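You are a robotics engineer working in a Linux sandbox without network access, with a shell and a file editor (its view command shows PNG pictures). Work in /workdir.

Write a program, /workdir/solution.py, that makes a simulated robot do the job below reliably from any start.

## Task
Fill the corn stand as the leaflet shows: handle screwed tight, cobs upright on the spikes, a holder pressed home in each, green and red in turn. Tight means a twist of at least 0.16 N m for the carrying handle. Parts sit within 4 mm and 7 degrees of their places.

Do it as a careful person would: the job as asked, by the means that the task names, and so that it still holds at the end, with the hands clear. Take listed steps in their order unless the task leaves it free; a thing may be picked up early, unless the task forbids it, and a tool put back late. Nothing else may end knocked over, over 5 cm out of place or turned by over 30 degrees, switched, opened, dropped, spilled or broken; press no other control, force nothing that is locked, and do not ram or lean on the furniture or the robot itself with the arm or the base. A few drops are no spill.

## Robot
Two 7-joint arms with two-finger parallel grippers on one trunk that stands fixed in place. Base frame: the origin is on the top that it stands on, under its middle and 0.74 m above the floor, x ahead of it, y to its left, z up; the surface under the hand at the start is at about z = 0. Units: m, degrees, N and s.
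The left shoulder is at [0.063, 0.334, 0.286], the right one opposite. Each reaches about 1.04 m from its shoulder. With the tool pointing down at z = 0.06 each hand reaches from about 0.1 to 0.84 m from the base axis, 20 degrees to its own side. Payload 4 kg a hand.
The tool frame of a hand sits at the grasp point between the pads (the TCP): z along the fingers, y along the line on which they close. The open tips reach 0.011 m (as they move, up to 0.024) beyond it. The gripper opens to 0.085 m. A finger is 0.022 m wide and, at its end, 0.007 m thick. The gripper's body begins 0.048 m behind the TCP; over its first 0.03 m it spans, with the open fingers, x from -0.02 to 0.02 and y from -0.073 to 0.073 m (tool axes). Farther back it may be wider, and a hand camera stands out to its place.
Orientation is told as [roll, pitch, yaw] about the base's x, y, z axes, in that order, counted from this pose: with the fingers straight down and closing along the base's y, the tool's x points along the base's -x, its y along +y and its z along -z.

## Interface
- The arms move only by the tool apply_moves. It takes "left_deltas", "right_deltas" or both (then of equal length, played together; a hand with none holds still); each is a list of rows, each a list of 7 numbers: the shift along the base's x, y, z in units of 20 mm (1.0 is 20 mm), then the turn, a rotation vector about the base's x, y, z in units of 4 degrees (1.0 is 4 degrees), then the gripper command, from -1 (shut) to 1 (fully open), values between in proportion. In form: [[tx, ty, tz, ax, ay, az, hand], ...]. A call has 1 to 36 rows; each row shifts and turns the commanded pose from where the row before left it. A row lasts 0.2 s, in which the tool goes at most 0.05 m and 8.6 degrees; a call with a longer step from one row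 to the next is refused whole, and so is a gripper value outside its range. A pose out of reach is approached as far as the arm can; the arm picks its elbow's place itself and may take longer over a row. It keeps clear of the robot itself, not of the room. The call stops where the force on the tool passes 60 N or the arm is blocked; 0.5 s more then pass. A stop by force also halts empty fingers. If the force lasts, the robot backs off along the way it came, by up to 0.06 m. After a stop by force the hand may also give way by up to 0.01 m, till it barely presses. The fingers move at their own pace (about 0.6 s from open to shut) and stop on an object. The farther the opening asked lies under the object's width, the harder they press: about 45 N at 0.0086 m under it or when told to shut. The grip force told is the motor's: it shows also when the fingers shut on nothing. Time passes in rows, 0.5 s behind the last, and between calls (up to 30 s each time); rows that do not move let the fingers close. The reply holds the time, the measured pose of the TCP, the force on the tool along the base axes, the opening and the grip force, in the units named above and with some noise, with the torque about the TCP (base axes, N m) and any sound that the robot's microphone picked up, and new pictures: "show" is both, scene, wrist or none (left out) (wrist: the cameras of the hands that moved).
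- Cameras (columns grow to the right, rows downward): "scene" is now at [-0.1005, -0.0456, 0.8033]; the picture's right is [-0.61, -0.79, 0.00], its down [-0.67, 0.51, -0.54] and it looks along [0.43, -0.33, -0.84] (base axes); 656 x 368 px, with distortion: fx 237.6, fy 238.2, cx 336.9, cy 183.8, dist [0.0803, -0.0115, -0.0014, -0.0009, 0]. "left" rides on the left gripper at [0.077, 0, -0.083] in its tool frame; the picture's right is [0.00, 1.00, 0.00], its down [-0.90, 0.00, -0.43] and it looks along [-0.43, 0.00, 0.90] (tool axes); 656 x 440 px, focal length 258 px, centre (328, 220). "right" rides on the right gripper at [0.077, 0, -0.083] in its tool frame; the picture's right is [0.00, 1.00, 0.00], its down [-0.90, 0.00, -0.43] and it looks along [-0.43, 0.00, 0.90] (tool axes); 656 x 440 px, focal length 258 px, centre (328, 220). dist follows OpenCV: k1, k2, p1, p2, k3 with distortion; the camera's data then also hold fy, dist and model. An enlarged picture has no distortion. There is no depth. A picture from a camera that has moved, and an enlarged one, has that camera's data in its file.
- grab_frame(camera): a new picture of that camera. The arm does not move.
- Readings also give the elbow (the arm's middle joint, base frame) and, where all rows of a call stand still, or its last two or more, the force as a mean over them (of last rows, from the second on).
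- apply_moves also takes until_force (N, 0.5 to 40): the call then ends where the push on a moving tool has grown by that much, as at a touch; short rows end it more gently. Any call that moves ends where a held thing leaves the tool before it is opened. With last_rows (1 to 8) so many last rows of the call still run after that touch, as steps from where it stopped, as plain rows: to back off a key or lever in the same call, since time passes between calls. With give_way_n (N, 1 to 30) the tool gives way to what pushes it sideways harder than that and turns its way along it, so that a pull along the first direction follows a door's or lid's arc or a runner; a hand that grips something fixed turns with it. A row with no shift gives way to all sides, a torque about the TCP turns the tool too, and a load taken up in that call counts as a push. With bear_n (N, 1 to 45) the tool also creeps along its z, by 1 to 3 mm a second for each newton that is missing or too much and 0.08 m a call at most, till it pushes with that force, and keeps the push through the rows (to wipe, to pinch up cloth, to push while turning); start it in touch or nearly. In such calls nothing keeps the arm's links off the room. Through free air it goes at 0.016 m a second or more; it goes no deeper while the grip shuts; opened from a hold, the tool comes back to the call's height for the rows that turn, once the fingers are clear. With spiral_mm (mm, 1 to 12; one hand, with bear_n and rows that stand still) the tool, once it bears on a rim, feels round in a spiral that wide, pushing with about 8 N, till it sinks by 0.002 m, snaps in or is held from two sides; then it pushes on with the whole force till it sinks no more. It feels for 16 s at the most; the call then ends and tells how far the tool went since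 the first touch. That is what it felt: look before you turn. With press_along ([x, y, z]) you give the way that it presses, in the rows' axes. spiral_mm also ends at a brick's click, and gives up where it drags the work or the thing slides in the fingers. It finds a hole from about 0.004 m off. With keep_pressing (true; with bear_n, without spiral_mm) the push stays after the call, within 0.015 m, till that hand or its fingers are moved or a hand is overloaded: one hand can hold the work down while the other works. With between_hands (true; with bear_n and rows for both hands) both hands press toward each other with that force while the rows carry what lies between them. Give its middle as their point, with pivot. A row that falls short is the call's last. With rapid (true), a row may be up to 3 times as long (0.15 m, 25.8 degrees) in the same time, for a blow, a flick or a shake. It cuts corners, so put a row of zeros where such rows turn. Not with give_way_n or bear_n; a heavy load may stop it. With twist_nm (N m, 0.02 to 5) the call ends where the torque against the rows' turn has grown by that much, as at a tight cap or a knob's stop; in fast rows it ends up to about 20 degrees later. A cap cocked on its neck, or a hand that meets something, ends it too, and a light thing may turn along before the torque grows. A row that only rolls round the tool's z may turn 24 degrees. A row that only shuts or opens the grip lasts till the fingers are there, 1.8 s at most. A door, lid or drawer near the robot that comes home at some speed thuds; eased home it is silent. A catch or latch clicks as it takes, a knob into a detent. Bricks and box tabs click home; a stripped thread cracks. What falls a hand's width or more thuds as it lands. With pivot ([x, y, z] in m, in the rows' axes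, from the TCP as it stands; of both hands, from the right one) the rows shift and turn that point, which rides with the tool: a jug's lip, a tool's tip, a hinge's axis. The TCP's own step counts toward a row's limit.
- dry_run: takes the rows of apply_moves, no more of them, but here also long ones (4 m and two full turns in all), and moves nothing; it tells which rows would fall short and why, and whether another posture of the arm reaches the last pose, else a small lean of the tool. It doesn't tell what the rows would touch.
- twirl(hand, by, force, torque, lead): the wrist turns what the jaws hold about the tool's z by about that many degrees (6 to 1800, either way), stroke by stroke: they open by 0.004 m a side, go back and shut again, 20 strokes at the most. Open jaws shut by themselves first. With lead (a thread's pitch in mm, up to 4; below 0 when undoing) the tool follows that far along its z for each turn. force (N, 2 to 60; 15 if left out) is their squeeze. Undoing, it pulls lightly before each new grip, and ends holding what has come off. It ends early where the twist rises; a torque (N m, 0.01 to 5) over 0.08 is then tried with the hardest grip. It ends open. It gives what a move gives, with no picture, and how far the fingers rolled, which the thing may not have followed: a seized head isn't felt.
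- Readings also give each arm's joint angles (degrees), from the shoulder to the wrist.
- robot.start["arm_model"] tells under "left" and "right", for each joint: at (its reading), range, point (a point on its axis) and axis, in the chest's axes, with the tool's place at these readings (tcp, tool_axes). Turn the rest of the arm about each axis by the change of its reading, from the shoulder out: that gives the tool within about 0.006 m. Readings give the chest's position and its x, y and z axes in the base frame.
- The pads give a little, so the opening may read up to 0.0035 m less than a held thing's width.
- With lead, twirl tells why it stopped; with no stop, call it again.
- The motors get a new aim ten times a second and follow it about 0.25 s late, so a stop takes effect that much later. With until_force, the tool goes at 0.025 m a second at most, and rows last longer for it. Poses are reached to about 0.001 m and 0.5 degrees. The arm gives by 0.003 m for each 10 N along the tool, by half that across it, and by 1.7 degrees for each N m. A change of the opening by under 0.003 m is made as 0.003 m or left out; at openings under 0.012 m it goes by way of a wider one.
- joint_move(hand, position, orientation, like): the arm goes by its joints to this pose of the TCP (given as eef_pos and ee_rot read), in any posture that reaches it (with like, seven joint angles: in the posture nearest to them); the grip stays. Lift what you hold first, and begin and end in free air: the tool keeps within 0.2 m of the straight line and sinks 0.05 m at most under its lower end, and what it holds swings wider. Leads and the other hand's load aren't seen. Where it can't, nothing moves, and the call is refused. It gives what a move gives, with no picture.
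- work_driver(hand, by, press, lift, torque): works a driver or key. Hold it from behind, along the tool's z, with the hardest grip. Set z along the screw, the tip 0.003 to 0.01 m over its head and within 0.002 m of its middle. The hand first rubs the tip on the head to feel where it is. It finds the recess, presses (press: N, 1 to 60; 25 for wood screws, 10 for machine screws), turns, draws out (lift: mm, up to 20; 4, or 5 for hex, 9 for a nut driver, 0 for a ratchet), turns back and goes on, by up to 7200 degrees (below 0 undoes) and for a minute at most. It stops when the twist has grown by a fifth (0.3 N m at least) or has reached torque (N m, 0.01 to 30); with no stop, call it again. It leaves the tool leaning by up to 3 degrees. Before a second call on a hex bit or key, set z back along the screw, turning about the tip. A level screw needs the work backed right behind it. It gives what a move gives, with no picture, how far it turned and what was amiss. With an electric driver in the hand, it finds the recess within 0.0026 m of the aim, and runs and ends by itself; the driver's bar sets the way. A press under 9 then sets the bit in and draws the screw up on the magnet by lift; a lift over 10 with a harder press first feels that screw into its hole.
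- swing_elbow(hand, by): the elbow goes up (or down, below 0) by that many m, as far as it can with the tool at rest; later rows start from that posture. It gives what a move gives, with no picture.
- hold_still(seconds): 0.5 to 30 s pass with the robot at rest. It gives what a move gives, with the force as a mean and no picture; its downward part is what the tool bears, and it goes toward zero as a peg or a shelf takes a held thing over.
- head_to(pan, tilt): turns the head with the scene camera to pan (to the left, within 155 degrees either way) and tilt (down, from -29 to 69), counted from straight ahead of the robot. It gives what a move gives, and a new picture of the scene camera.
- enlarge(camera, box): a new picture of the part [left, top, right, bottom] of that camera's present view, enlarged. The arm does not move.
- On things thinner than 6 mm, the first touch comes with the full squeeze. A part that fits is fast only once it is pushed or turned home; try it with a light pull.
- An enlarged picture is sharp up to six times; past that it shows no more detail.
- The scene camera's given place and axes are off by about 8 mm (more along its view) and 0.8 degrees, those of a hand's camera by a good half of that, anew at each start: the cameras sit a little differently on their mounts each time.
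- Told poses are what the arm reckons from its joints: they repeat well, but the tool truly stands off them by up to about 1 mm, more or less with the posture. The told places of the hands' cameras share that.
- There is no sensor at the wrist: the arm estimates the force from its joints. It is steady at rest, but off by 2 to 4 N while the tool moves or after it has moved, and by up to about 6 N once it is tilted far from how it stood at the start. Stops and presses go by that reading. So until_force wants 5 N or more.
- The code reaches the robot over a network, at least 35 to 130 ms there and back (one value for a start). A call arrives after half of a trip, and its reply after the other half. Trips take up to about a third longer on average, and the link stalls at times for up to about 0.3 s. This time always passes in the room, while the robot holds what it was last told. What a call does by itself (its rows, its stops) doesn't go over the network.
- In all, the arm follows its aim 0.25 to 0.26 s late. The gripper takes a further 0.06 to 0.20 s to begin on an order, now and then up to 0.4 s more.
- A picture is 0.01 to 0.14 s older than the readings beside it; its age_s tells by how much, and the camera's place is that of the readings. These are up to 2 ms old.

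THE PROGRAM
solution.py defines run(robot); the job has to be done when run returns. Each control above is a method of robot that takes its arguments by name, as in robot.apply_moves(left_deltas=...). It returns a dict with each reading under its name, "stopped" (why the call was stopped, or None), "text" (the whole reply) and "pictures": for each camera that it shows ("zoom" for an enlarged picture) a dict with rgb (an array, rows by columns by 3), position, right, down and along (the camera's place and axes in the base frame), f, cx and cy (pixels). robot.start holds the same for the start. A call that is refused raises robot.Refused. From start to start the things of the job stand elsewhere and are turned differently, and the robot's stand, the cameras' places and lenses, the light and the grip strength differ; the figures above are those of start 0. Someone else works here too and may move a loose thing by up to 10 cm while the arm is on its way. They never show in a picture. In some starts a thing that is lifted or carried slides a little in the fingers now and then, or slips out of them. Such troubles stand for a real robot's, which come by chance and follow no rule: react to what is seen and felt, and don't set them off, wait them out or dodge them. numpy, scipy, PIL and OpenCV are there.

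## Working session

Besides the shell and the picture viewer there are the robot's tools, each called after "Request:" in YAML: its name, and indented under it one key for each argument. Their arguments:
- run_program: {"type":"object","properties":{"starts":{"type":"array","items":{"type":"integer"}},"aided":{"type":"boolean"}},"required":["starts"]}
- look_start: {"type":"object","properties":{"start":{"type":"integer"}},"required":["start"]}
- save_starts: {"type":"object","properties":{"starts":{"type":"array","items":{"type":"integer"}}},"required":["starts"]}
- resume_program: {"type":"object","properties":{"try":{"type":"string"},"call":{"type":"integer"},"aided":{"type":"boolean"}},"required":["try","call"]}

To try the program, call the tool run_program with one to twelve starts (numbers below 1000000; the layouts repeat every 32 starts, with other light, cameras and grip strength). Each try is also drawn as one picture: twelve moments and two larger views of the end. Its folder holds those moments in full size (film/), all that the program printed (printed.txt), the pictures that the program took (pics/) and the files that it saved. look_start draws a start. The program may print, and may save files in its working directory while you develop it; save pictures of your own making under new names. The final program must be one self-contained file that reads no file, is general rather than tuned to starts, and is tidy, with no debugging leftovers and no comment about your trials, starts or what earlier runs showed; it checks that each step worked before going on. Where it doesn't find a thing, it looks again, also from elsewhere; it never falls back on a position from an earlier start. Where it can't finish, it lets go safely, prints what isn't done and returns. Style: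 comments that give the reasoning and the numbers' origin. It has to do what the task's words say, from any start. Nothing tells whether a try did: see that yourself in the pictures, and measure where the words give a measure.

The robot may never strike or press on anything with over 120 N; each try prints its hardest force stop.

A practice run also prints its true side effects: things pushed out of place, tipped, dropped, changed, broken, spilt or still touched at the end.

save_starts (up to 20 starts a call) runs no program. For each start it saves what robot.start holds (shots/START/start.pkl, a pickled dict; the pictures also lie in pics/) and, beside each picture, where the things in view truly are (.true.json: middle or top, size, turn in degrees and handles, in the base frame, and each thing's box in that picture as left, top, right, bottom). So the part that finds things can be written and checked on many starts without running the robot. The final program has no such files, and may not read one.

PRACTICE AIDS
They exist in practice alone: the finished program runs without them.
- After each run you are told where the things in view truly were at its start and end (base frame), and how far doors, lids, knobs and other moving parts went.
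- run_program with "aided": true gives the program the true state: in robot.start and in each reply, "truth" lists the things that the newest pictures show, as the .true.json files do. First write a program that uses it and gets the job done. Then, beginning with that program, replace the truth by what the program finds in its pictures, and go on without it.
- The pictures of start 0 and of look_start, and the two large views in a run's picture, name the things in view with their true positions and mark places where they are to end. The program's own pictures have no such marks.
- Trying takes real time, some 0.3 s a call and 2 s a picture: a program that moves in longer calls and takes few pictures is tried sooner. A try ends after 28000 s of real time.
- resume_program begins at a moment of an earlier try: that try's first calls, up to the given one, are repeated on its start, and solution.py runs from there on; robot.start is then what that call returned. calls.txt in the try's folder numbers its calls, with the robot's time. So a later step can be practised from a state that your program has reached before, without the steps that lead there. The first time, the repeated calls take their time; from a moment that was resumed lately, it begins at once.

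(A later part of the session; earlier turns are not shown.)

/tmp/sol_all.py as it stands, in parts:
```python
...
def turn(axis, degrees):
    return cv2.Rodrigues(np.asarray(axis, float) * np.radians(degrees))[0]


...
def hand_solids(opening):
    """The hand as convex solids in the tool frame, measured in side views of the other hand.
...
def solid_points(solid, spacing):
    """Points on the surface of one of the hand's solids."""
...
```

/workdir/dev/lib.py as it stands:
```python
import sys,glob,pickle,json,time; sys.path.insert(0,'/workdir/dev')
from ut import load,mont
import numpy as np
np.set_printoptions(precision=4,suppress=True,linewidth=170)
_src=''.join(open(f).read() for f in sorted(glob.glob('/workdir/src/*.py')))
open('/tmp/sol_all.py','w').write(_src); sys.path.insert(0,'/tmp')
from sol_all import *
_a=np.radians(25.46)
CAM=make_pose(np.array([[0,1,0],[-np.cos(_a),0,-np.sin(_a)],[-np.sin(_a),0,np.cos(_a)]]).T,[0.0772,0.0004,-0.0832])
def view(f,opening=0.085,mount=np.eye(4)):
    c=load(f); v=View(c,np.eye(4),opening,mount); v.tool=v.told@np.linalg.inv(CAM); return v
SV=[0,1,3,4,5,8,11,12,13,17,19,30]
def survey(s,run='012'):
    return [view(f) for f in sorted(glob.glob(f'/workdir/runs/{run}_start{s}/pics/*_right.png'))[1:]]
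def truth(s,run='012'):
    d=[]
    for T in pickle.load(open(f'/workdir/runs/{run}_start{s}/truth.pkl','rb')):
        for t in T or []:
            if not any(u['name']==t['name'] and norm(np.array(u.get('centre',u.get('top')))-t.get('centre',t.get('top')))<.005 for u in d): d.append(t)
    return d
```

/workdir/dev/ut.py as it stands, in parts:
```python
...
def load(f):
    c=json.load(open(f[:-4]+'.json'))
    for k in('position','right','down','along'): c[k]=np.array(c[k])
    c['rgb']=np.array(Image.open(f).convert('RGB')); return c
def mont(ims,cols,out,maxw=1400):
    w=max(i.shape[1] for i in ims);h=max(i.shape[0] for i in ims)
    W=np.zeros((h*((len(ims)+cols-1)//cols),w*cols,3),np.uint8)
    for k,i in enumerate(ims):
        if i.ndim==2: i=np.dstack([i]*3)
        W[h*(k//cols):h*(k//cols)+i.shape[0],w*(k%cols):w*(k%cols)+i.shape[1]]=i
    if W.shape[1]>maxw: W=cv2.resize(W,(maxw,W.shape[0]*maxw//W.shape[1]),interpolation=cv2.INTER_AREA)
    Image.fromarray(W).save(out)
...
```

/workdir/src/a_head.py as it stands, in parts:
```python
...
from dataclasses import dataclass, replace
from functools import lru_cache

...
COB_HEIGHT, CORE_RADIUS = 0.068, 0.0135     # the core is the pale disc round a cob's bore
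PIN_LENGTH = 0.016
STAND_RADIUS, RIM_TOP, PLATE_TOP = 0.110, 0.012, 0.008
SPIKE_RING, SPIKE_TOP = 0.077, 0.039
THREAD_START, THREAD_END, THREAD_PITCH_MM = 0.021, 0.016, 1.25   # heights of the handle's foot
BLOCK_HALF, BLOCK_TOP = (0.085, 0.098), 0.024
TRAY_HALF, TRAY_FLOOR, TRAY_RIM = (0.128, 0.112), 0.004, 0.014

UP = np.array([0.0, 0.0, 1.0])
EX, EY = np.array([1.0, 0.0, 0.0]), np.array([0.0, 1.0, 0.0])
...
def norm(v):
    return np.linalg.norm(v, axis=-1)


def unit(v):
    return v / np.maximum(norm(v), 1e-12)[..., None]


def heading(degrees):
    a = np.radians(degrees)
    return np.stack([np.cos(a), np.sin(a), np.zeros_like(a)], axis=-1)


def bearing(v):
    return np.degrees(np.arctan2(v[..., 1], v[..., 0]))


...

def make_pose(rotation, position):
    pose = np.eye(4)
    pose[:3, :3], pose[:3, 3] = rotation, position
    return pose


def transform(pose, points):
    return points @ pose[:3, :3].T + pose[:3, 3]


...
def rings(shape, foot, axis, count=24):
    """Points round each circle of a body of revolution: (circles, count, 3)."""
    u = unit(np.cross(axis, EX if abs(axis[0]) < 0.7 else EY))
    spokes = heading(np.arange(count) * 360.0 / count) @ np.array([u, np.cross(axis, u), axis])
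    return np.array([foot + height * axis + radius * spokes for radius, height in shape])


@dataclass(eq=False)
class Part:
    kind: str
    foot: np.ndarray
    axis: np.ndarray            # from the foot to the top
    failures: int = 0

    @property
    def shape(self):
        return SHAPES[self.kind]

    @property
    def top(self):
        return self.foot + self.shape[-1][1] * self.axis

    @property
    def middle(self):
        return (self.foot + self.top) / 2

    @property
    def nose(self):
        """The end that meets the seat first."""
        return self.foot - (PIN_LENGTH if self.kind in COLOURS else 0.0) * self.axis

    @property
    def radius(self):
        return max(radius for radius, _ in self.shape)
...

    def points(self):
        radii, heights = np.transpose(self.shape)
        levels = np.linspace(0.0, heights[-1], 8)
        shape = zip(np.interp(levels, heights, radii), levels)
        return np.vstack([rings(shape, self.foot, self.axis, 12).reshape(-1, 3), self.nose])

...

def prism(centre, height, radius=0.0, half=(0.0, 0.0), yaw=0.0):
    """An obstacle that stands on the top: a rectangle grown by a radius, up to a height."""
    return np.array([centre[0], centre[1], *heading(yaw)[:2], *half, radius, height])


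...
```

View /tmp/a.png

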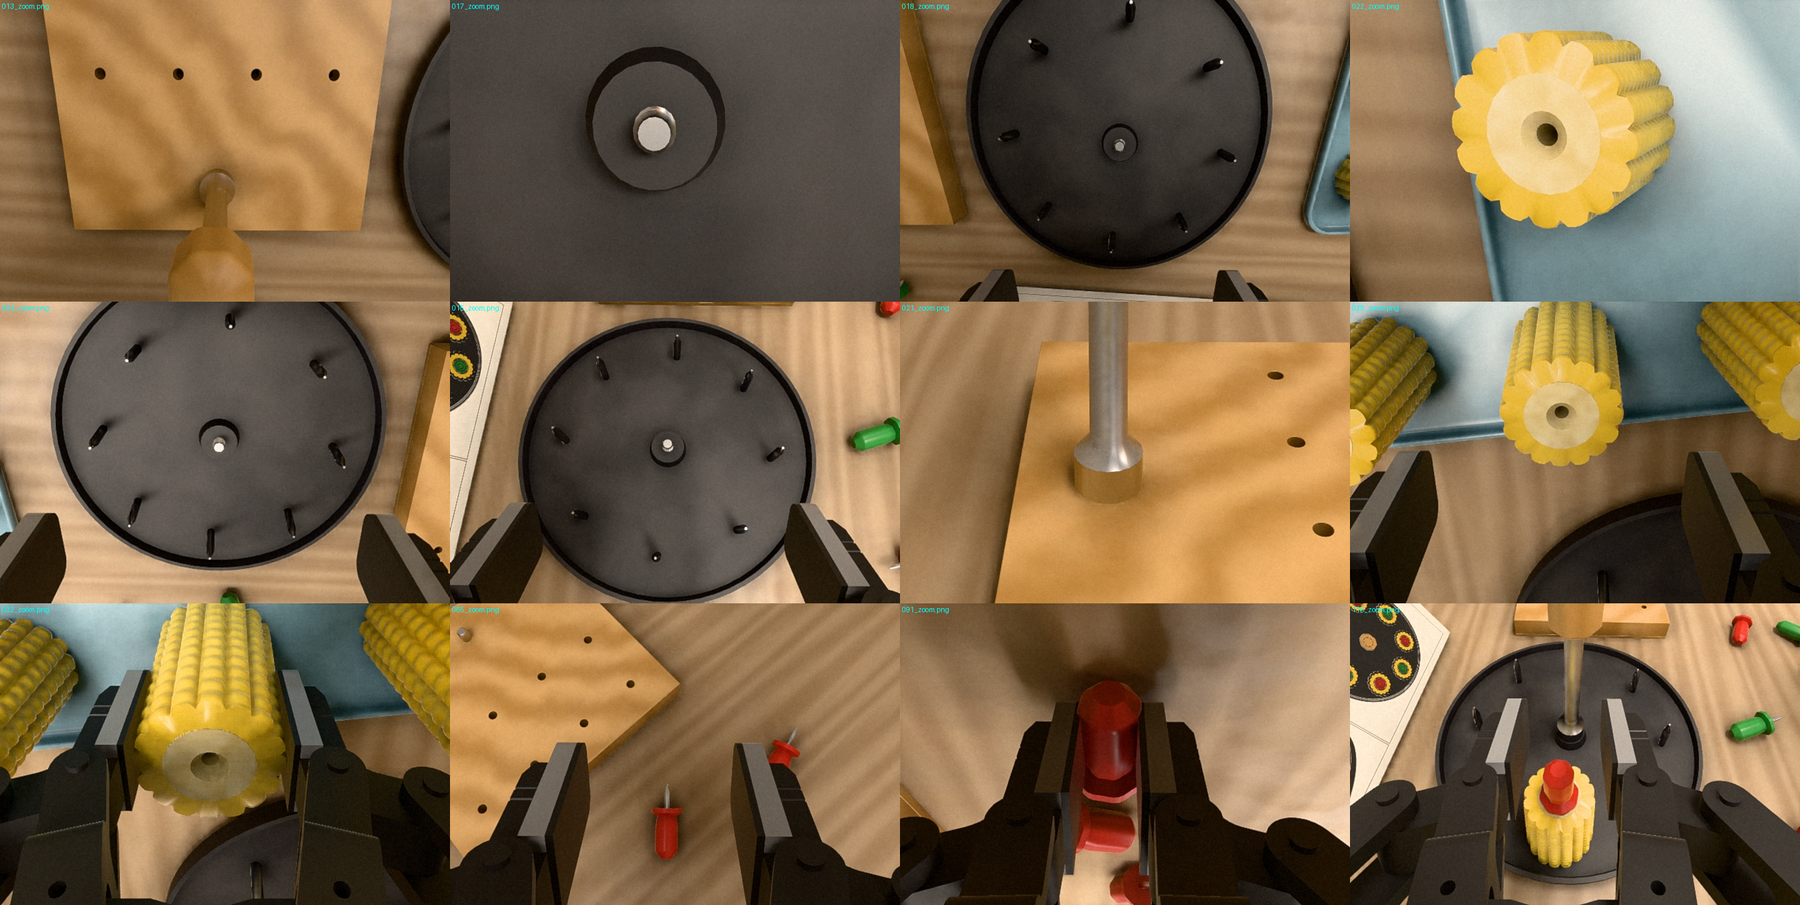

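```bash
cd /workdir && python3 - <<'EOF'
s=open('src/a_head.py').read()
s=s.replace('from functools import lru_cache','from functools import cached_property, lru_cache')
s=s.replace('''BLOCK_HALF, BLOCK_TOP = (0.085, 0.098), 0.024
TRAY_HALF, TRAY_FLOOR, TRAY_RIM = (0.128, 0.112), 0.004, 0.014
''','''# The flat things: the half sizes of a rectangle, the radius it is grown by, the heights of its
# edge and of its floor.
SLABS = {
    "stand": ((0.0, 0.0), 0.110, 0.014, PLATE_TOP),
    "tray": ((0.112, 0.082), 0.025, 0.014, 0.004),
    "block": ((0.090, 0.100), 0.0, 0.024, 0.024),
}
''')
s=s.replace("STAND_RADIUS, RIM_TOP, PLATE_TOP = 0.110, 0.012, 0.008\nSPIKE_RING, SPIKE_TOP = 0.077, 0.039","PLATE_TOP, SPIKE_RING, SPIKE_TOP = 0.008, 0.077, 0.039")
s=s.replace('''    axis: np.ndarray            # from the foot to the top
    failures: int = 0
''','''    axis: np.ndarray            # from the foot to the top
    match: float = 0.0          # how well its outline fitted the picture, 0 to 1
''')
s=s.replace('''    def points(self):
        radii''','''    def surface(self):
        return rings(self.shape, self.foot, self.axis)

    def points(self):
        radii''')
s=s.replace('''def prism(centre, height''','''@dataclass(eq=False)
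class Slab:
    """The stand, the cobs' tray or the handle's block."""
    kind: str
    pose: np.ndarray
    match: float = 0.0

    @property
    def middle(self):
        return self.pose[:3, 3]

    def moved(self, pose):
        return replace(self, pose=pose @ self.pose)

    def surface(self):
        half, radius, height, _ = SLABS[self.kind]
        spokes = heading(np.arange(3.0, 360.0, 6.0))
        edge = transform(self.pose, np.sign(spokes) * (*half, 0.0) + radius * spokes)
        return np.array([edge, edge + height * UP])

    def prism(self):
        half, radius, height, _ = SLABS[self.kind]
        return prism(self.middle, height, radius, half, bearing(self.pose[:3, 0]))


def prism(centre, height''')
s=s[:s.index('def prism(centre, height')]+'''def prism(centre, height, radius=0.0, half=(0.0, 0.0), yaw=0.0, slant=0.0):
    """An obstacle that stands on the top: a rectangle grown by a radius, up to a height.

    It leans along its first axis by slant for each unit of height.
    """
    return np.array([centre[0], centre[1], *heading(yaw)[:2], *half, radius, slant, height])


def footprint_distance(prisms, points):
    """Signed level distance of each point from each prism's outline: (prisms, points)."""
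    x, y, cos, sin, half_u, half_v, radius, slant, _ = np.reshape(prisms, (-1, 9)).T[:, :, None]
    px, py, pz = np.reshape(points, (-1, 3)).T
    u = np.abs((px - x) * cos + (py - y) * sin - slant * pz) - half_u
    v = np.abs((py - y) * cos - (px - x) * sin) - half_v
    return corner_distance(u, v) - radius


def prism_distance(prisms, points):
    """Signed distance of each point from each prism: (prisms, points)."""
    above = np.reshape(points, (-1, 3))[:, 2] - np.reshape(prisms, (-1, 9))[:, 8:]
    return corner_distance(footprint_distance(prisms, points), above)


def corner_distance(u, v):
    """Signed distance from the quadrant in which u and v are both negative."""
    outside = np.sqrt(np.maximum(u, 0) ** 2 + np.maximum(v, 0) ** 2)
    return outside + np.minimum(np.maximum(u, v), 0)


'''
open('src/a_head.py','w').write(s)
EOF
cat > src/c_camera.py <<'EOF'
# ---------------------------------------------------------------------------------------------
# Pictures
# ---------------------------------------------------------------------------------------------
def ramp(values, zero_at, one_at):
    return np.clip((values - zero_at) / (one_at - zero_at), 0, 1)


def sample(image, pixels):
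    """The image between its pixels, not-a-number outside it; pixels is (rows, columns, 2)."""
    return cv2.remap(image, pixels.astype(np.float32), None, cv2.INTER_LINEAR,
                     borderValue=(np.nan,) * 3)


def paint(canvas, outlines, value=1):
    """Fill the hull of each two outlines in a row: the silhouette of the body they bound."""
    for pair in zip(outlines, outlines[1:]):
        corners = np.clip(np.vstack(pair), -1e4, 1e4).round().astype(np.int32)
        cv2.fillConvexPoly(canvas, cv2.convexHull(corners), value)
    return canvas


class Camera:
    """What is learnt about the hand camera at each start."""

    def __init__(self):
        self.mount = np.eye(4)      # from its told pose to its true one
        self.gains = np.ones(3)     # these undo its colour cast


class View:
    """A picture of the hand camera, with the tool's pose and opening at that time."""

    def __init__(self, camera, picture, tool, opening):
        self.camera, self.tool, self.opening = camera, tool, opening
        # The offset keeps the grain of black areas out of the colour ratios.
        self.raw = cv2.GaussianBlur(np.float32(picture["rgb"]), (0, 0), 0.6) + 8
        self.size = self.raw.shape[:2]
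        self.focal = picture["f"]
        self.centre = np.array([picture["cx"], picture["cy"]]) - 0.5    # in array indices
        axes = np.transpose([picture["right"], picture["down"], picture["along"]])
        self.told = make_pose(Rotation.from_matrix(axes).as_matrix(), picture["position"])

    @property
    def pose(self):
        return self.told @ self.camera.mount

    @property
    def eye(self):
        return self.pose[:3, 3]

    def project(self, points):
        local = (points - self.eye) @ self.pose[:3, :3]
        return self.centre + self.focal * local[..., :2] / np.maximum(local[..., 2:], 0.005)

    def rays(self, pixels):
        flat = (np.asarray(pixels) - self.centre) / self.focal
        return unit(flat @ self.pose[:3, :2].T + self.pose[:3, 2])

    def on_level(self, pixels, z):
        rays = self.rays(pixels)
        return self.eye + rays * ((z - self.eye[2]) / np.minimum(rays[..., 2:], -1e-3))

    def scale(self, point):
        """Pixels to the metre at a point."""
        return self.focal / np.maximum((point - self.eye) @ self.pose[:3, 2], 0.02)

    def mask(self, surfaces, grow):
        """The pixels within so many pixels of the silhouettes of these surfaces."""
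        canvas = np.ones(self.size, np.uint8)
        for surface in surfaces:
            paint(canvas, self.project(surface), 0)
        return cv2.distanceTransform(canvas, cv2.DIST_L2, 3) <= grow

    @cached_property
    def colour(self):
        """The picture without its colour cast, not-a-number where the hand is in the way."""
        solids = [transform(self.tool, solid_points(solid, 1.0)).reshape(2, -1, 3)
                  for solid in hand_solids(self.opening)[:13]]
        # Till its mount is known, the camera may see the fingers 5 degrees off.
        slack = 0.09 if np.array_equal(self.camera.mount, np.eye(4)) else 0.004
        colour = self.raw * np.float32(self.camera.gains)
        colour[self.mask(solids, slack * self.focal)] = np.nan
        return colour

    @cached_property
    def looks(self):
        """How much each pixel looks like each thing, 0 to 1.

        Hue and saturation are: table 33 and 0.4, block and knob 36 and 0.65, kernels 45 and
        0.7, core 45 and 0.35, paper and walls under 0.25. Glare changes the hue little.
        """
        red, green, blue = np.moveaxis(self.colour, 2, 0)
        saturation = 1 - blue / red
        hue = 60 * (green - blue) / np.maximum(red - blue, 1)
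        timber = ramp(hue, 22, 28) * ramp(hue, 43, 39) * ramp(saturation, 0.22, 0.32)
        light = green / np.median(np.append(green[timber > 0.5], 120))
        corn = ramp(hue, 38, 43) * ramp(hue, 62, 54) * ramp(saturation, 0.12, 0.3)
        looks = {
            "red": ramp((red - green) / (red + green), 0.2, 0.48),
            "green": ramp((green - np.maximum(red, blue)) / (red + green), -0.03, 0.22),
            "cob": corn * ramp(light, 0.15, 0.3),
            "core": ramp(saturation, 0.75, 0.15),
            "stand": ramp(light, 0.9, 0.45) * ramp(saturation, 0.75, 0.55),
            "tray": ramp(saturation, 0.15, -0.05) * ramp(light, 0.5, 0.7),
            "block": timber * ramp(saturation, 0.35, 0.8),
            "table": timber * ramp(light, 0.3, 0.5),
            "paper": ramp(saturation, 0.32, 0.22) * ramp(light, 0.6, 0.9),
            # The steel shaft mirrors what is round it, so the handle is known by contrast alone.
            "handle": np.log(self.colour) / 0.25,
        }
        return {kind: np.float32(image) for kind, image in looks.items()}

    def forget(self):
        """Drop what was worked out with the camera's earlier data."""
        for name in ("colour", "looks"):
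            vars(self).pop(name, None)


def outline(view, surface, count=72):
    """Evenly spaced points on a surface's silhouette, and its outward normals in the picture."""
    pixels = view.project(surface)
    origin, zoom = pixels.min(axis=(0, 1)), 400 / np.ptp(pixels, axis=(0, 1)).max()
    canvas = paint(np.zeros((401, 401), np.uint8), (pixels - origin) * zoom)
    contour = cv2.findContours(canvas, cv2.RETR_EXTERNAL, cv2.CHAIN_APPROX_NONE)[0][0][:, 0]
    picks = np.linspace(0, len(contour), count, endpoint=False).astype(int)
    along = (np.roll(contour, -5, axis=0) - np.roll(contour, 5, axis=0))[picks]
    edge = contour[picks] / zoom + origin
    nearest = norm(edge[:, None] - pixels.reshape(-1, 2)).argmin(axis=1)
    ranges = norm(surface.reshape(-1, 3)[nearest] - view.eye)
    return view.eye + ranges[:, None] * view.rays(edge), unit(along[:, ::-1] * [-1.0, 1.0])


def edges(view, thing):
    """The edges to look for, as (look, surface, weight). A cob's core is its best mark."""
    if thing.kind != "cob" or thing.axis @ unit(view.eye - thing.top) < 0.45:
        return [(thing.kind, thing.surface(), 1.0)]
    core = rings([(CORE_RADIUS, COB_HEIGHT)] * 2, thing.foot, thing.axis)
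    return [("cob", thing.surface(), 0.4), ("core", core, 1.6)]


def contrast(view, thing, motions, reach):
    """How well the edges match after each small motion (shift, spin about the middle).

    The picture is compared at reach inside and outside the edges. Hidden edges do not count,
    as long as a third shows.
    """
    total = np.zeros(len(motions))
    if np.isnan(sample(view.raw, view.project(thing.middle)[None, None])).all():
        return total
    for look, surface, weight in edges(view, thing):
        points, normals = outline(view, surface)
        flow = motions[:, None, :3] + np.cross(motions[:, None, 3:], points - thing.middle)
        pixels = view.project(points + flow)
        across = normals * max(reach * view.scale(thing.middle), 1.5)
        step = sample(view.looks[look], pixels - across) - sample(view.looks[look], pixels + across)
        if step.ndim == 3:
            step = np.tanh(norm(step))
        shown = np.maximum(np.isfinite(step).sum(axis=1), len(points) / 3)
        total += weight * np.nansum(step, axis=1) / shown
    return total


def fit(views, thing, span, shifts=(EX, EY), spins=(), finest=0.0001):
    """Slide and turn a thing by up to span till its edges match the views best, coarse to fine."""
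    size = norm(thing.surface() - thing.middle).max()
    basis = [(*shift, 0, 0, 0) for shift in shifts] + [(0, 0, 0, *spin / size) for spin in spins]
    grid = np.array(list(itertools.product(range(-3, 4), repeat=len(basis))))
    step = span / 3
    while True:
        motions = step * grid @ basis
        scores = np.mean([contrast(view, thing, motions, max(step, 0.0005)) for view in views], 0)
        # Of motions that match equally well, take the smallest.
        best = np.argmax(scores - 0.0005 * norm(grid))
        rotation = cv2.Rodrigues(motions[best, 3:])[0]
        shift = motions[best, :3] + thing.middle - rotation @ thing.middle
        thing = replace(thing.moved(make_pose(rotation, shift)), match=scores[best])
        step /= 2
        if step < finest:
            return thing


def best_fit(views, guesses, span, **freedom):
    """Fit all guesses roughly and the best few of them finely."""
    def refined(thing, span, finest):
        spins = () if getattr(thing, "upright", thing.kind == "stand") else (UP,)
        return fit(views, thing, span, spins=spins, finest=finest, **freedom)

    rough = sorted((refined(guess, span, span / 7) for guess in guesses), key=lambda t: -t.match)
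    return max((refined(thing, span / 3, 0.0001) for thing in rough[:3]), key=lambda t: t.match)


def mosaic(views, look, points):
    """The median of a look over the views that show each point of a grid."""
    layers = np.sort([sample(view.looks[look], view.project(points)) for view in views], axis=0)
    shown = np.isfinite(layers).sum(axis=0, keepdims=True)
    middle = np.take_along_axis(layers, np.concatenate([(shown - 1) // 2, shown // 2]), axis=0)
    return np.nan_to_num(middle.mean(axis=0))


EOF
python3 - <<'EOF'
s=open('/workdir/dev/lib.py').read()
a=s.index('def view('); b=s.index('def truth')
s=s[:a]+'''def view(f,opening=0.085,cam=None):
    c=load(f); v=View(cam or Camera(),c,np.eye(4),opening); v.tool=v.told@np.linalg.inv(CAM); v.rgb=c['rgb']; return v
SV=[0,1,3,4,5,8,11,12,13,17,19,30]
def survey(s,run='012'):
    cam=Camera()
    V=[view(f,cam=cam) for f in sorted(glob.glob(f'/workdir/runs/{run}_start{s}/pics/*_right.png'))[1:7]]
    G=np.dstack([*np.meshgrid(np.arange(-.05,.6,.01),np.arange(-.9,-.3,.01),indexing='ij')]); G=np.dstack([G,0*G[...,0]])
    L=np.log([sample(v.colour,v.project(G)) for v in V]).reshape(-1,3); w=np.nanmedian(L-L[:,1:2],0)
    cam.gains=np.exp([.19,0,-.29]-w)
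    for v in V: v.forget()
    return V
'''+s[b:]
open('/workdir/dev/lib.py','w').write(s)
EOF
cd dev && python3 - <<'EOF'
from lib import *
x=np.arange(0.85,-0.2,-.004);y=np.arange(0.35,-1.3,-.004)
P=np.dstack([*np.meshgrid(x,y,indexing='ij'),np.full((len(x),len(y)),0)])
ims=[]
for s in SV:
    V=survey(s); t=time.time()
    ims.append((np.dstack([mosaic(V,k,P) for k in ('table','paper','stand')])*255).astype(np.uint8))
    ims.append((np.dstack([mosaic(V,k,P) for k in ('block','cob','tray')])*255).astype(np.uint8)); print(time.time()-t,V[0].camera.gains)
mont(ims,4,'/tmp/a.png',1700)
EOF
```

```text
0.43982553482055664 [0.9585 1.     1.0627]
0.32291531562805176 [0.9547 1.     1.0927]
0.3154411315917969 [0.9592 1.     1.1288]
0.3580300807952881 [1.0012 1.     1.0527]
0.37135767936706543 [0.9516 1.     1.0788]
0.3700077533721924 [0.9573 1.     1.0538]
0.35883116722106934 [1.0117 1.     0.9944]
0.34783482551574707 [1.0039 1.     0.9954]
0.29643726348876953 [1.0076 1.     0.933 ]
0.3027632236480713 [1.0224 1.     1.0052]
0.2914407253265381 [0.9331 1.     0.9998]
0.30733251571655273 [0.9875 1.     1.0574]
```

View /tmp/a.png

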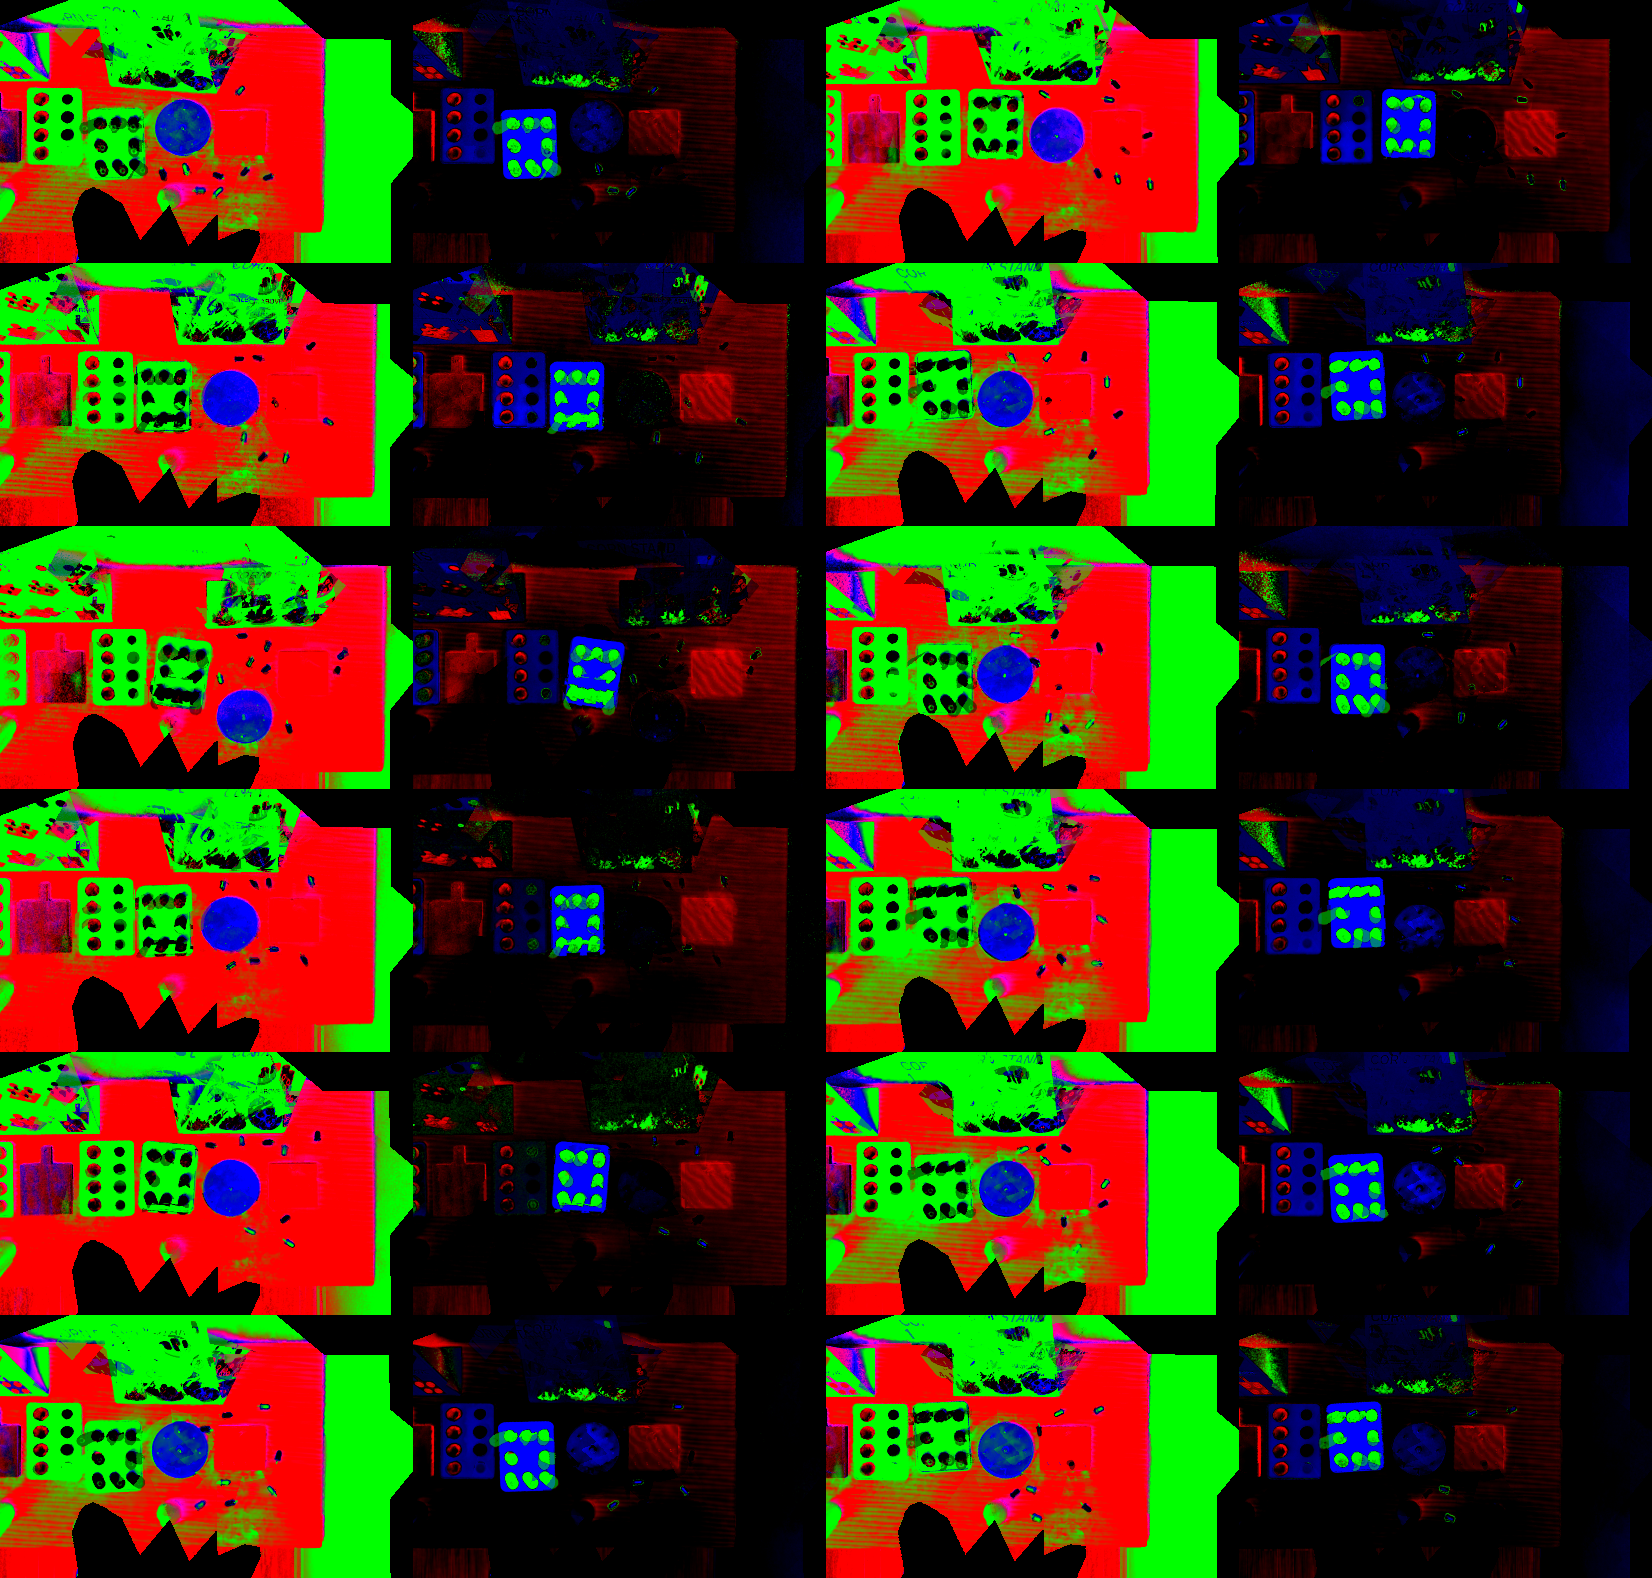

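```bash
cd /workdir/dev && python3 - <<'EOF'
from lib import *
import sol_all as S
x=np.load('cal0.npy'); M0=make_pose(Rotation.from_rotvec(x[3:6]).as_matrix(),x[:3]); print(x)
V=survey(0); cam=V[0].camera; cam.mount=M0
for v in V: v.forget()
a=V[4].on_level(np.array([[290,195],[489,285],[172,140]]),0); b=V[3].on_level(np.array([[165,180],[383,159]]),0); c=V[2].on_level(np.array([[260,228]]),0)
print(a,b,c)
u=unit(a[0]-a[1]); print(norm(a[0]-a[1]),bearing(u))
for v,p,f in((V[4],(317,22),a[0]),(V[2],(91,106),c[0])):
    r=v.rays(np.array(p)); P=v.eye+r*((f-v.eye)@u)/(r@u); print(P,P-f)
for s in SV[:5]: print([ (t['name'],t['centre'],t['size'],t['yaw'],t['tilt']) for t in truth(s) if 'leaflet' in t['name']])
# slab sizes
def scan(kind,guess,views,cands):
    out=[]
    for c in cands:
        S.SLABS[kind]=c; t=fit(views,guess,0.008,spins=() if kind=='stand' else (UP,)); out.append((round(t.match,3),c,t.middle.round(4)))
    for o in sorted(out,key=lambda o:-o[0])[:5]: print(kind,o)
Z=[view(f,cam=cam) for f in sorted(glob.glob('../runs/004_start0/pics/*zoom.png'))[:5]]+[view('../runs/005_start0/pics/007_right.png',.0315,cam),view('../runs/010_start0/pics/099_right.png',.016,cam),view('../runs/006_start0/pics/060_right.png',.05,cam)]
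scan('stand',Slab('stand',make_pose(np.eye(3),[.338,-.382,0])),Z,[((0,0),r,h,0) for r in(.109,.1095,.11,.1105,.111) for h in(.012,.014,.016,.018,.02,.022)])
B=V+[view('../runs/005_start0/pics/007_right.png',.0315,cam),view('../runs/004_start0/pics/019_right.png',.085,cam)]
scan('block',Slab('block',make_pose(np.eye(3),[.32,-.61,0])),B,[((a,b),0,.024,0) for a in(.088,.089,.09,.091) for b in(.098,.099,.1,.101)])
B=V+[view('../runs/005_start0/pics/013_right.png',.0315,cam)]
scan('tray',Slab('tray',make_pose(turn(UP,2),[.276,-.119,0])),B,[((a-.025,b-.025),.025,h,0) for a in(.133,.135,.137,.139) for b in(.103,.105,.107) for h in (.01,.014,.018)])
EOF
```

```text
[ 0.0039  0.0027  0.0054 -0.0052  0.0011  0.0183  0.    ]
[[ 0.5084 -0.098   0.    ]
 [ 0.4689 -0.5179  0.    ]
 [ 0.5345  0.1491  0.    ]] [[ 0.5103 -0.1019  0.    ]
 [ 0.4679 -0.5158  0.    ]] [[ 0.4763 -0.5162 -0.    ]]
0.4217632648467765 84.62410590764648
[ 0.6561 -0.1119  0.2591] [ 0.1478 -0.0139  0.2591]
[ 0.6271 -0.5304  0.2569] [ 0.1508 -0.0142  0.2569]
[('corn leaflet', [0.585, -0.312, 0.133], [0.42, 0.193, 0.265], -94.0, 0), ('biscuit leaflet', [0.619, 0.36, 0.133], [0.42, 0.193, 0.265], -90.0, 0)]
[]
[]
[]
[]
stand (np.float64(0.341), ((0, 0), 0.109, 0.012, 0), array([ 0.3393, -0.3848,  0.    ]))
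stand (np.float64(0.327), ((0, 0), 0.1095, 0.012, 0), array([ 0.3392, -0.3847,  0.    ]))
stand (np.float64(0.301), ((0, 0), 0.109, 0.014, 0), array([ 0.3393, -0.3838,  0.    ]))
stand (np.float64(0.298), ((0, 0), 0.11, 0.012, 0), array([ 0.3405, -0.3848,  0.    ]))
stand (np.float64(0.281), ((0, 0), 0.1095, 0.014, 0), array([ 0.3405, -0.3838,  0.    ]))
block (np.float64(0.115), ((0.088, 0.1), 0, 0.024, 0), array([ 0.317 , -0.6143,  0.    ]))
block (np.float64(0.113), ((0.088, 0.099), 0, 0.024, 0), array([ 0.3167, -0.6138,  0.    ]))
block (np.float64(0.112), ((0.089, 0.099), 0, 0.024, 0), array([ 0.316 , -0.6133,  0.    ]))
block (np.float64(0.11), ((0.089, 0.1), 0, 0.024, 0), array([ 0.316, -0.614,  0.   ]))
block (np.float64(0.109), ((0.088, 0.098), 0, 0.024, 0), array([ 0.317 , -0.6137,  0.    ]))
tray (np.float64(0.457), ((0.11000000000000001, 0.08199999999999999), 0.025, 0.014, 0), array([ 0.28 , -0.119,  0.   ]))
tray (np.float64(0.454), ((0.11200000000000002, 0.08199999999999999), 0.025, 0.01, 0), array([ 0.278 , -0.1193,  0.    ]))
tray (np.float64(0.452), ((0.10800000000000001, 0.08199999999999999), 0.025, 0.01, 0), array([ 0.282 , -0.1193,  0.    ]))
tray (np.float64(0.45), ((0.11000000000000001, 0.08199999999999999), 0.025, 0.01, 0), array([ 0.2797, -0.1193,  0.    ]))
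tray (np.float64(0.446), ((0.10800000000000001, 0.08199999999999999), 0.025, 0.014, 0), array([ 0.2817, -0.1192,  0.    ]))
```

```bash
cd /workdir && cut -c1-250 runs/010_start0/printed.txt | tail -32; cut -c1-250 runs/007_start0/printed.txt | tail -14;  cut -c1-250 runs/005_start0/printed.txt | tail -12
```

```text
go t 239.9 [0.1515, -0.7154, 0.0286] [0.2, -28.0, 90.0] F [1.0, -2.7, 1.2] T [0.14, -0.07, 0.17] op 0.0152 44.9  {}
go t 241.7 [0.1517, -0.7153, 0.0593] [0.2, -27.9, 90.0] F [0.9, -1.8, 0.1] T [0.19, 0.18, 0.03] op 0.0152 44.6  {}
go t 243.7 [0.1513, -0.7148, 0.2884] [0.2, -28.0, 89.9] F [0.7, -0.7, 0.4] T [0.11, 0.03, 0.01] op 0.0152 44.2  {}
[ 1.25045927e-03  1.37344678e-04 -9.99969333e-01]
want [ 0.35 -0.6   0.3 ] [  0.   0. 180.] [-43.2  12.9   0.   93.1  -0.   74.   43.2]
jm t 247.2 [0.3502, -0.5999, 0.3003] [-0.2, 0.2, 179.7] F [-0.8, -1.1, -0.9] T [0.03, -0.27, -0.04] op 0.0152 45.2  {}
want [ 0.34508391 -0.28614199  0.29951078] [ 0. 69. 90.] [  49.3   32.3    0.   104.9   38.6  102.5 -153. ]
jm t 258.5 [0.3448, -0.2859, 0.2992] [0.2, 69.0, 90.2] F [-1.1, -0.8, -2.4] T [-0.12, 0.08, -0.17] op 0.0152 45.0  {}
go t 259.9 [0.3457, -0.2868, 0.1294] [0.2, 69.0, 90.3] F [-1.1, -0.7, -1.6] T [-0.17, -0.13, -0.07] op 0.0152 44.9  {}
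   TRUTH red corn holder [0.164, -0.63, 0.01] -170.0 97 [-0.005, 0.026]
   TRUTH red corn holder [0.345, -0.307, 0.114] 80.0 0 [0.089, 0.14]
go t 260.8 [0.3447, -0.2858, 0.1163] [0.3, 69.0, 90.3] F [0.1, -0.9, -2.4] T [-0.21, 0.0, -0.28] op 0.0152 45.2  {}
go t 261.6 [0.3453, -0.2867, 0.1124] [-0.7, 69.3, 89.4] F [-1.9, -1.3, -0.8] T [-0.09, 0.11, 0.08] op 0.0152 45.0  {}
go t 262.4 [0.3455, -0.2858, 0.1118] [-0.6, 68.9, 89.4] F [-1.9, -1.1, 2.1] T [-0.25, -0.13, 0.12] op 0.0152 44.7  {}
go t 263.2 [0.3451, -0.2858, 0.1106] [-0.1, 69.1, 89.9] F [-0.7, 0.4, 7.4] T [-0.37, -0.12, -0.01] op 0.0152 44.4  {}
go t 264.0 [0.3457, -0.2859, 0.1057] [-0.3, 68.9, 89.8] F [0.4, -0.4, 8.0] T [0.05, -0.23, 0.2] op 0.0152 44.7  {}
go t 264.7 [0.3458, -0.2858, 0.1054] [-0.1, 69.1, 89.7] F [0.3, -0.3, 10.2] T [0.04, -0.2, 0.16] op 0.0152 45.0  {}
go t 265.5 [0.3455, -0.2861, 0.1048] [-0.2, 69.4, 89.9] F [3.3, 2.0, 13.9] T [-0.13, -0.11, -0.13] op 0.0152 44.6  {}
go t 266.3 [0.3452, -0.2868, 0.1034] [-0.6, 69.6, 89.8] F [5.5, 0.6, 21.0] T [-0.36, -0.17, -0.24] op 0.0152 44.9  {}
go t 267.1 [0.3452, -0.2869, 0.0995] [-0.3, 69.4, 89.6] F [5.4, 0.1, 24.6] T [-0.57, -0.15, 0.07] op 0.0152 45.3  {}
go t 267.8 [0.3455, -0.2865, 0.0991] [0.7, 69.3, 90.6] F [3.8, 0.6, 30.3] T [-0.76, -0.06, 0.25] op 0.0152 44.7  {}
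   >> ["right joints allow a turn about the tool's z of: [100.0, -360.0]", 'stops so far: 1, the hardest at 65 N']
   TRUTH red corn holder [0.164, -0.63, 0.01] -170.0 97 [-0.005, 0.026]
   TRUTH red corn holder [0.345, -0.306, 0.085] 80.0 1 [0.059, 0.11]
 t 270.1 [0.3457, -0.2864, 0.0983] [0.7, 69.9, 90.6] F [3.9, 2.2, 43.2] T [-1.05, -0.14, 0.28] op 0.0152 44.6  {}
   >> ['right_mean force: [3.98, 2.34, 42.87]', "right joints allow a turn about the tool's z of: [100.0, -360.0]", 'stops so far: 1, the hardest at 65 N']
   TRUTH red corn holder [0.164, -0.63, 0.01] -170.0 97 [-0.005, 0.026]
   TRUTH red corn holder [0.345, -0.306, 0.085] 80.0 0 [0.059, 0.11]
go t 271.2 [0.3443, -0.2874, 0.0958] [-1.7, 69.3, 88.1] F [2.7, -0.1, 36.5] T [-0.82, -0.42, -0.02] op 0.0289 2.8  {}
go t 272.1 [0.3436, -0.2838, 0.1641] [3.2, 66.8, 92.8] F [-1.4, 0.0, -3.1] T [-0.31, 0.1, -0.18] op 0.0277 0.0  {}
   TRUTH red corn holder [0.164, -0.63, 0.01] -170.0 97 [-0.005, 0.026]
   TRUTH red corn holder [0.345, -0.306, 0.085] 80.0 0 [0.059, 0.11]
   >> ["right joints allow a turn about the tool's z of: [340.0, -170.0]", 'stops so far: 1, the hardest at 67 N', 'stopped in row 4 (right hand): the force on the tool passed its limit at 67 N (the readings are from after the stop); the commanded po
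go t 181.2 [0.345, -0.3063, 0.0629] [-0.1, 0.6, -94.9] F [0.4, -0.1, 0.8] T [0.13, -0.1, -0.02] op 0.0581 0.0  {}
go t 182.2 [0.3447, -0.3069, 0.14] [0.1, 0.2, -94.9] F [1.1, -0.4, -0.3] T [0.01, 0.14, -0.03] op 0.0581 0.0  {}
[{'name': 'corn cob', 'centre': [0.345, -0.306, 0.042], 'size': [0.045, 0.045, 0.068], 'yaw': 71.0, 'tilt': 0, 'foot_top_z': [0.008, 0.076]}]
go t 183.5 [0.3449, -0.3066, 0.2506] [0.1, -0.2, -95.0] F [0.3, -0.7, 0.8] T [0.08, -0.11, -0.28] op 0.0581 0.1  {}
want [ 0.13461862 -0.70743781  0.27709654] [  0.  30. 108.] [-83.7  -5.4   0.  125.9 -11.5  30.5  20.1]
jm t 188.3 [0.1343, -0.7076, 0.2773] [0.0, 30.1, 108.0] F [-1.0, -1.2, 1.1] T [0.31, -0.1, -0.1] op 0.0581 0.1  {}
go t 193.2 [0.1274, -0.6862, 0.1191] [-0.1, 29.6, 107.9] F [0.9, -1.9, -0.6] T [0.22, 0.16, -0.18] op 0.038 0.1  {}
go t 195.1 [0.1299, -0.6935, 0.096] [-0.1, 29.1, 108.1] F [-1.1, -0.5, -0.5] T [-0.05, -0.21, 0.0] op 0.038 0.0  {}
go t 196.2 [0.1298, -0.6934, 0.096] [0.0, 29.1, 108.1] F [-1.0, -0.5, -0.4] T [-0.08, -0.21, 0.02] op 0.0 34.6  {}
go t 197.7 [0.1348, -0.7073, 0.2273] [-0.3, 29.9, 107.8] F [0.6, 1.3, -0.8] T [-0.17, -0.01, -0.35] op 0.0 35.3  {}
   TRUTH red corn holder [0.164, -0.63, 0.01] -171.0 97 [-0.005, 0.026]
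   TRUTH red corn holder [0.14, -0.724, 0.01] 161.0 97 [-0.005, 0.026]
   TRUTH red corn holder [0.159, -0.302, 0.01] -115.0 97 [-0.005, 0.026]
twirl t 84.1 [0.3377, -0.3828, 0.1582] [0.1, 0.2, 179.4] F [0.9, -1.5, 0.0] T [0.11, 0.13, -0.06] op 0.046 0.0 q [-12.3, 9.6, -1.6, 128.2, 0.5, 41.9, 9.8] None {}
   >> ['right_mean force: [1.0, -1.43, 0.05]', 'fingers rolled: 720.0', 'strokes: 6']
['stopped', 'text', 't', 'left_eef_pos', 'left_ee_rot', 'left_ft_force', 'left_mean force', 'left_torque', 'left_opening', 'left_gripper_force', 'left_joint angles', 'left_elbow', 'right_eef_pos', 'right_ee_rot', 'right_ft_force', 'right_mean force',
   TRUTH corn stand [0.338, -0.382, 0.02] -5.0 0 [0.0, 0.039]
   TRUTH carrying handle [0.338, -0.382, 0.095] 89.0 0 [0.019, 0.172]
twirl t 146.0 [0.3375, -0.3826, 0.156] [-1.0, 0.0, 63.9] F [1.5, -0.8, 1.6] T [0.0, 0.15, -0.17] op 0.0467 0.0 q [50.0, 20.3, 77.2, 130.7, -27.6, 47.0, -70.5] the twist at the wrist rose to the torque asked for {}
   >> ['right_mean force: [1.43, -0.53, 1.62]', 'fingers rolled: 683.0', 'strokes: 6', 'stopped: the twist at the wrist rose to the torque asked for']
['stopped', 'text', 't', 'left_eef_pos', 'left_ee_rot', 'left_ft_force', 'left_mean force', 'left_torque', 'left_opening', 'left_gripper_force', 'left_joint angles', 'left_elbow', 'right_eef_pos', 'right_ee_rot', 'right_ft_force', 'right_mean force',
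   TRUTH corn stand [0.338, -0.382, 0.02] -5.0 0 [0.0, 0.039]
   TRUTH carrying handle [0.338, -0.382, 0.093] 94.0 0 [0.016, 0.169]
go t 147.1 [0.3375, -0.3827, 0.156] [-1.0, 0.0, 63.9] F [1.4, -0.9, 1.7] T [0.01, 0.11, -0.15] op 0.0638 0.1 q [50.0, 20.3, 77.2, 130.7, -27.6, 47.0, -70.5] None {}
go t 148.2 [0.338, -0.3823, 0.2498] [-1.1, -0.1, 63.8] F [-0.2, -0.3, 0.0] T [0.1, -0.12, -0.08] op 0.0638 0.0 q [80.2, 13.6, 106.9, 119.7, -14.6, 63.9, -82.7] None {}
```

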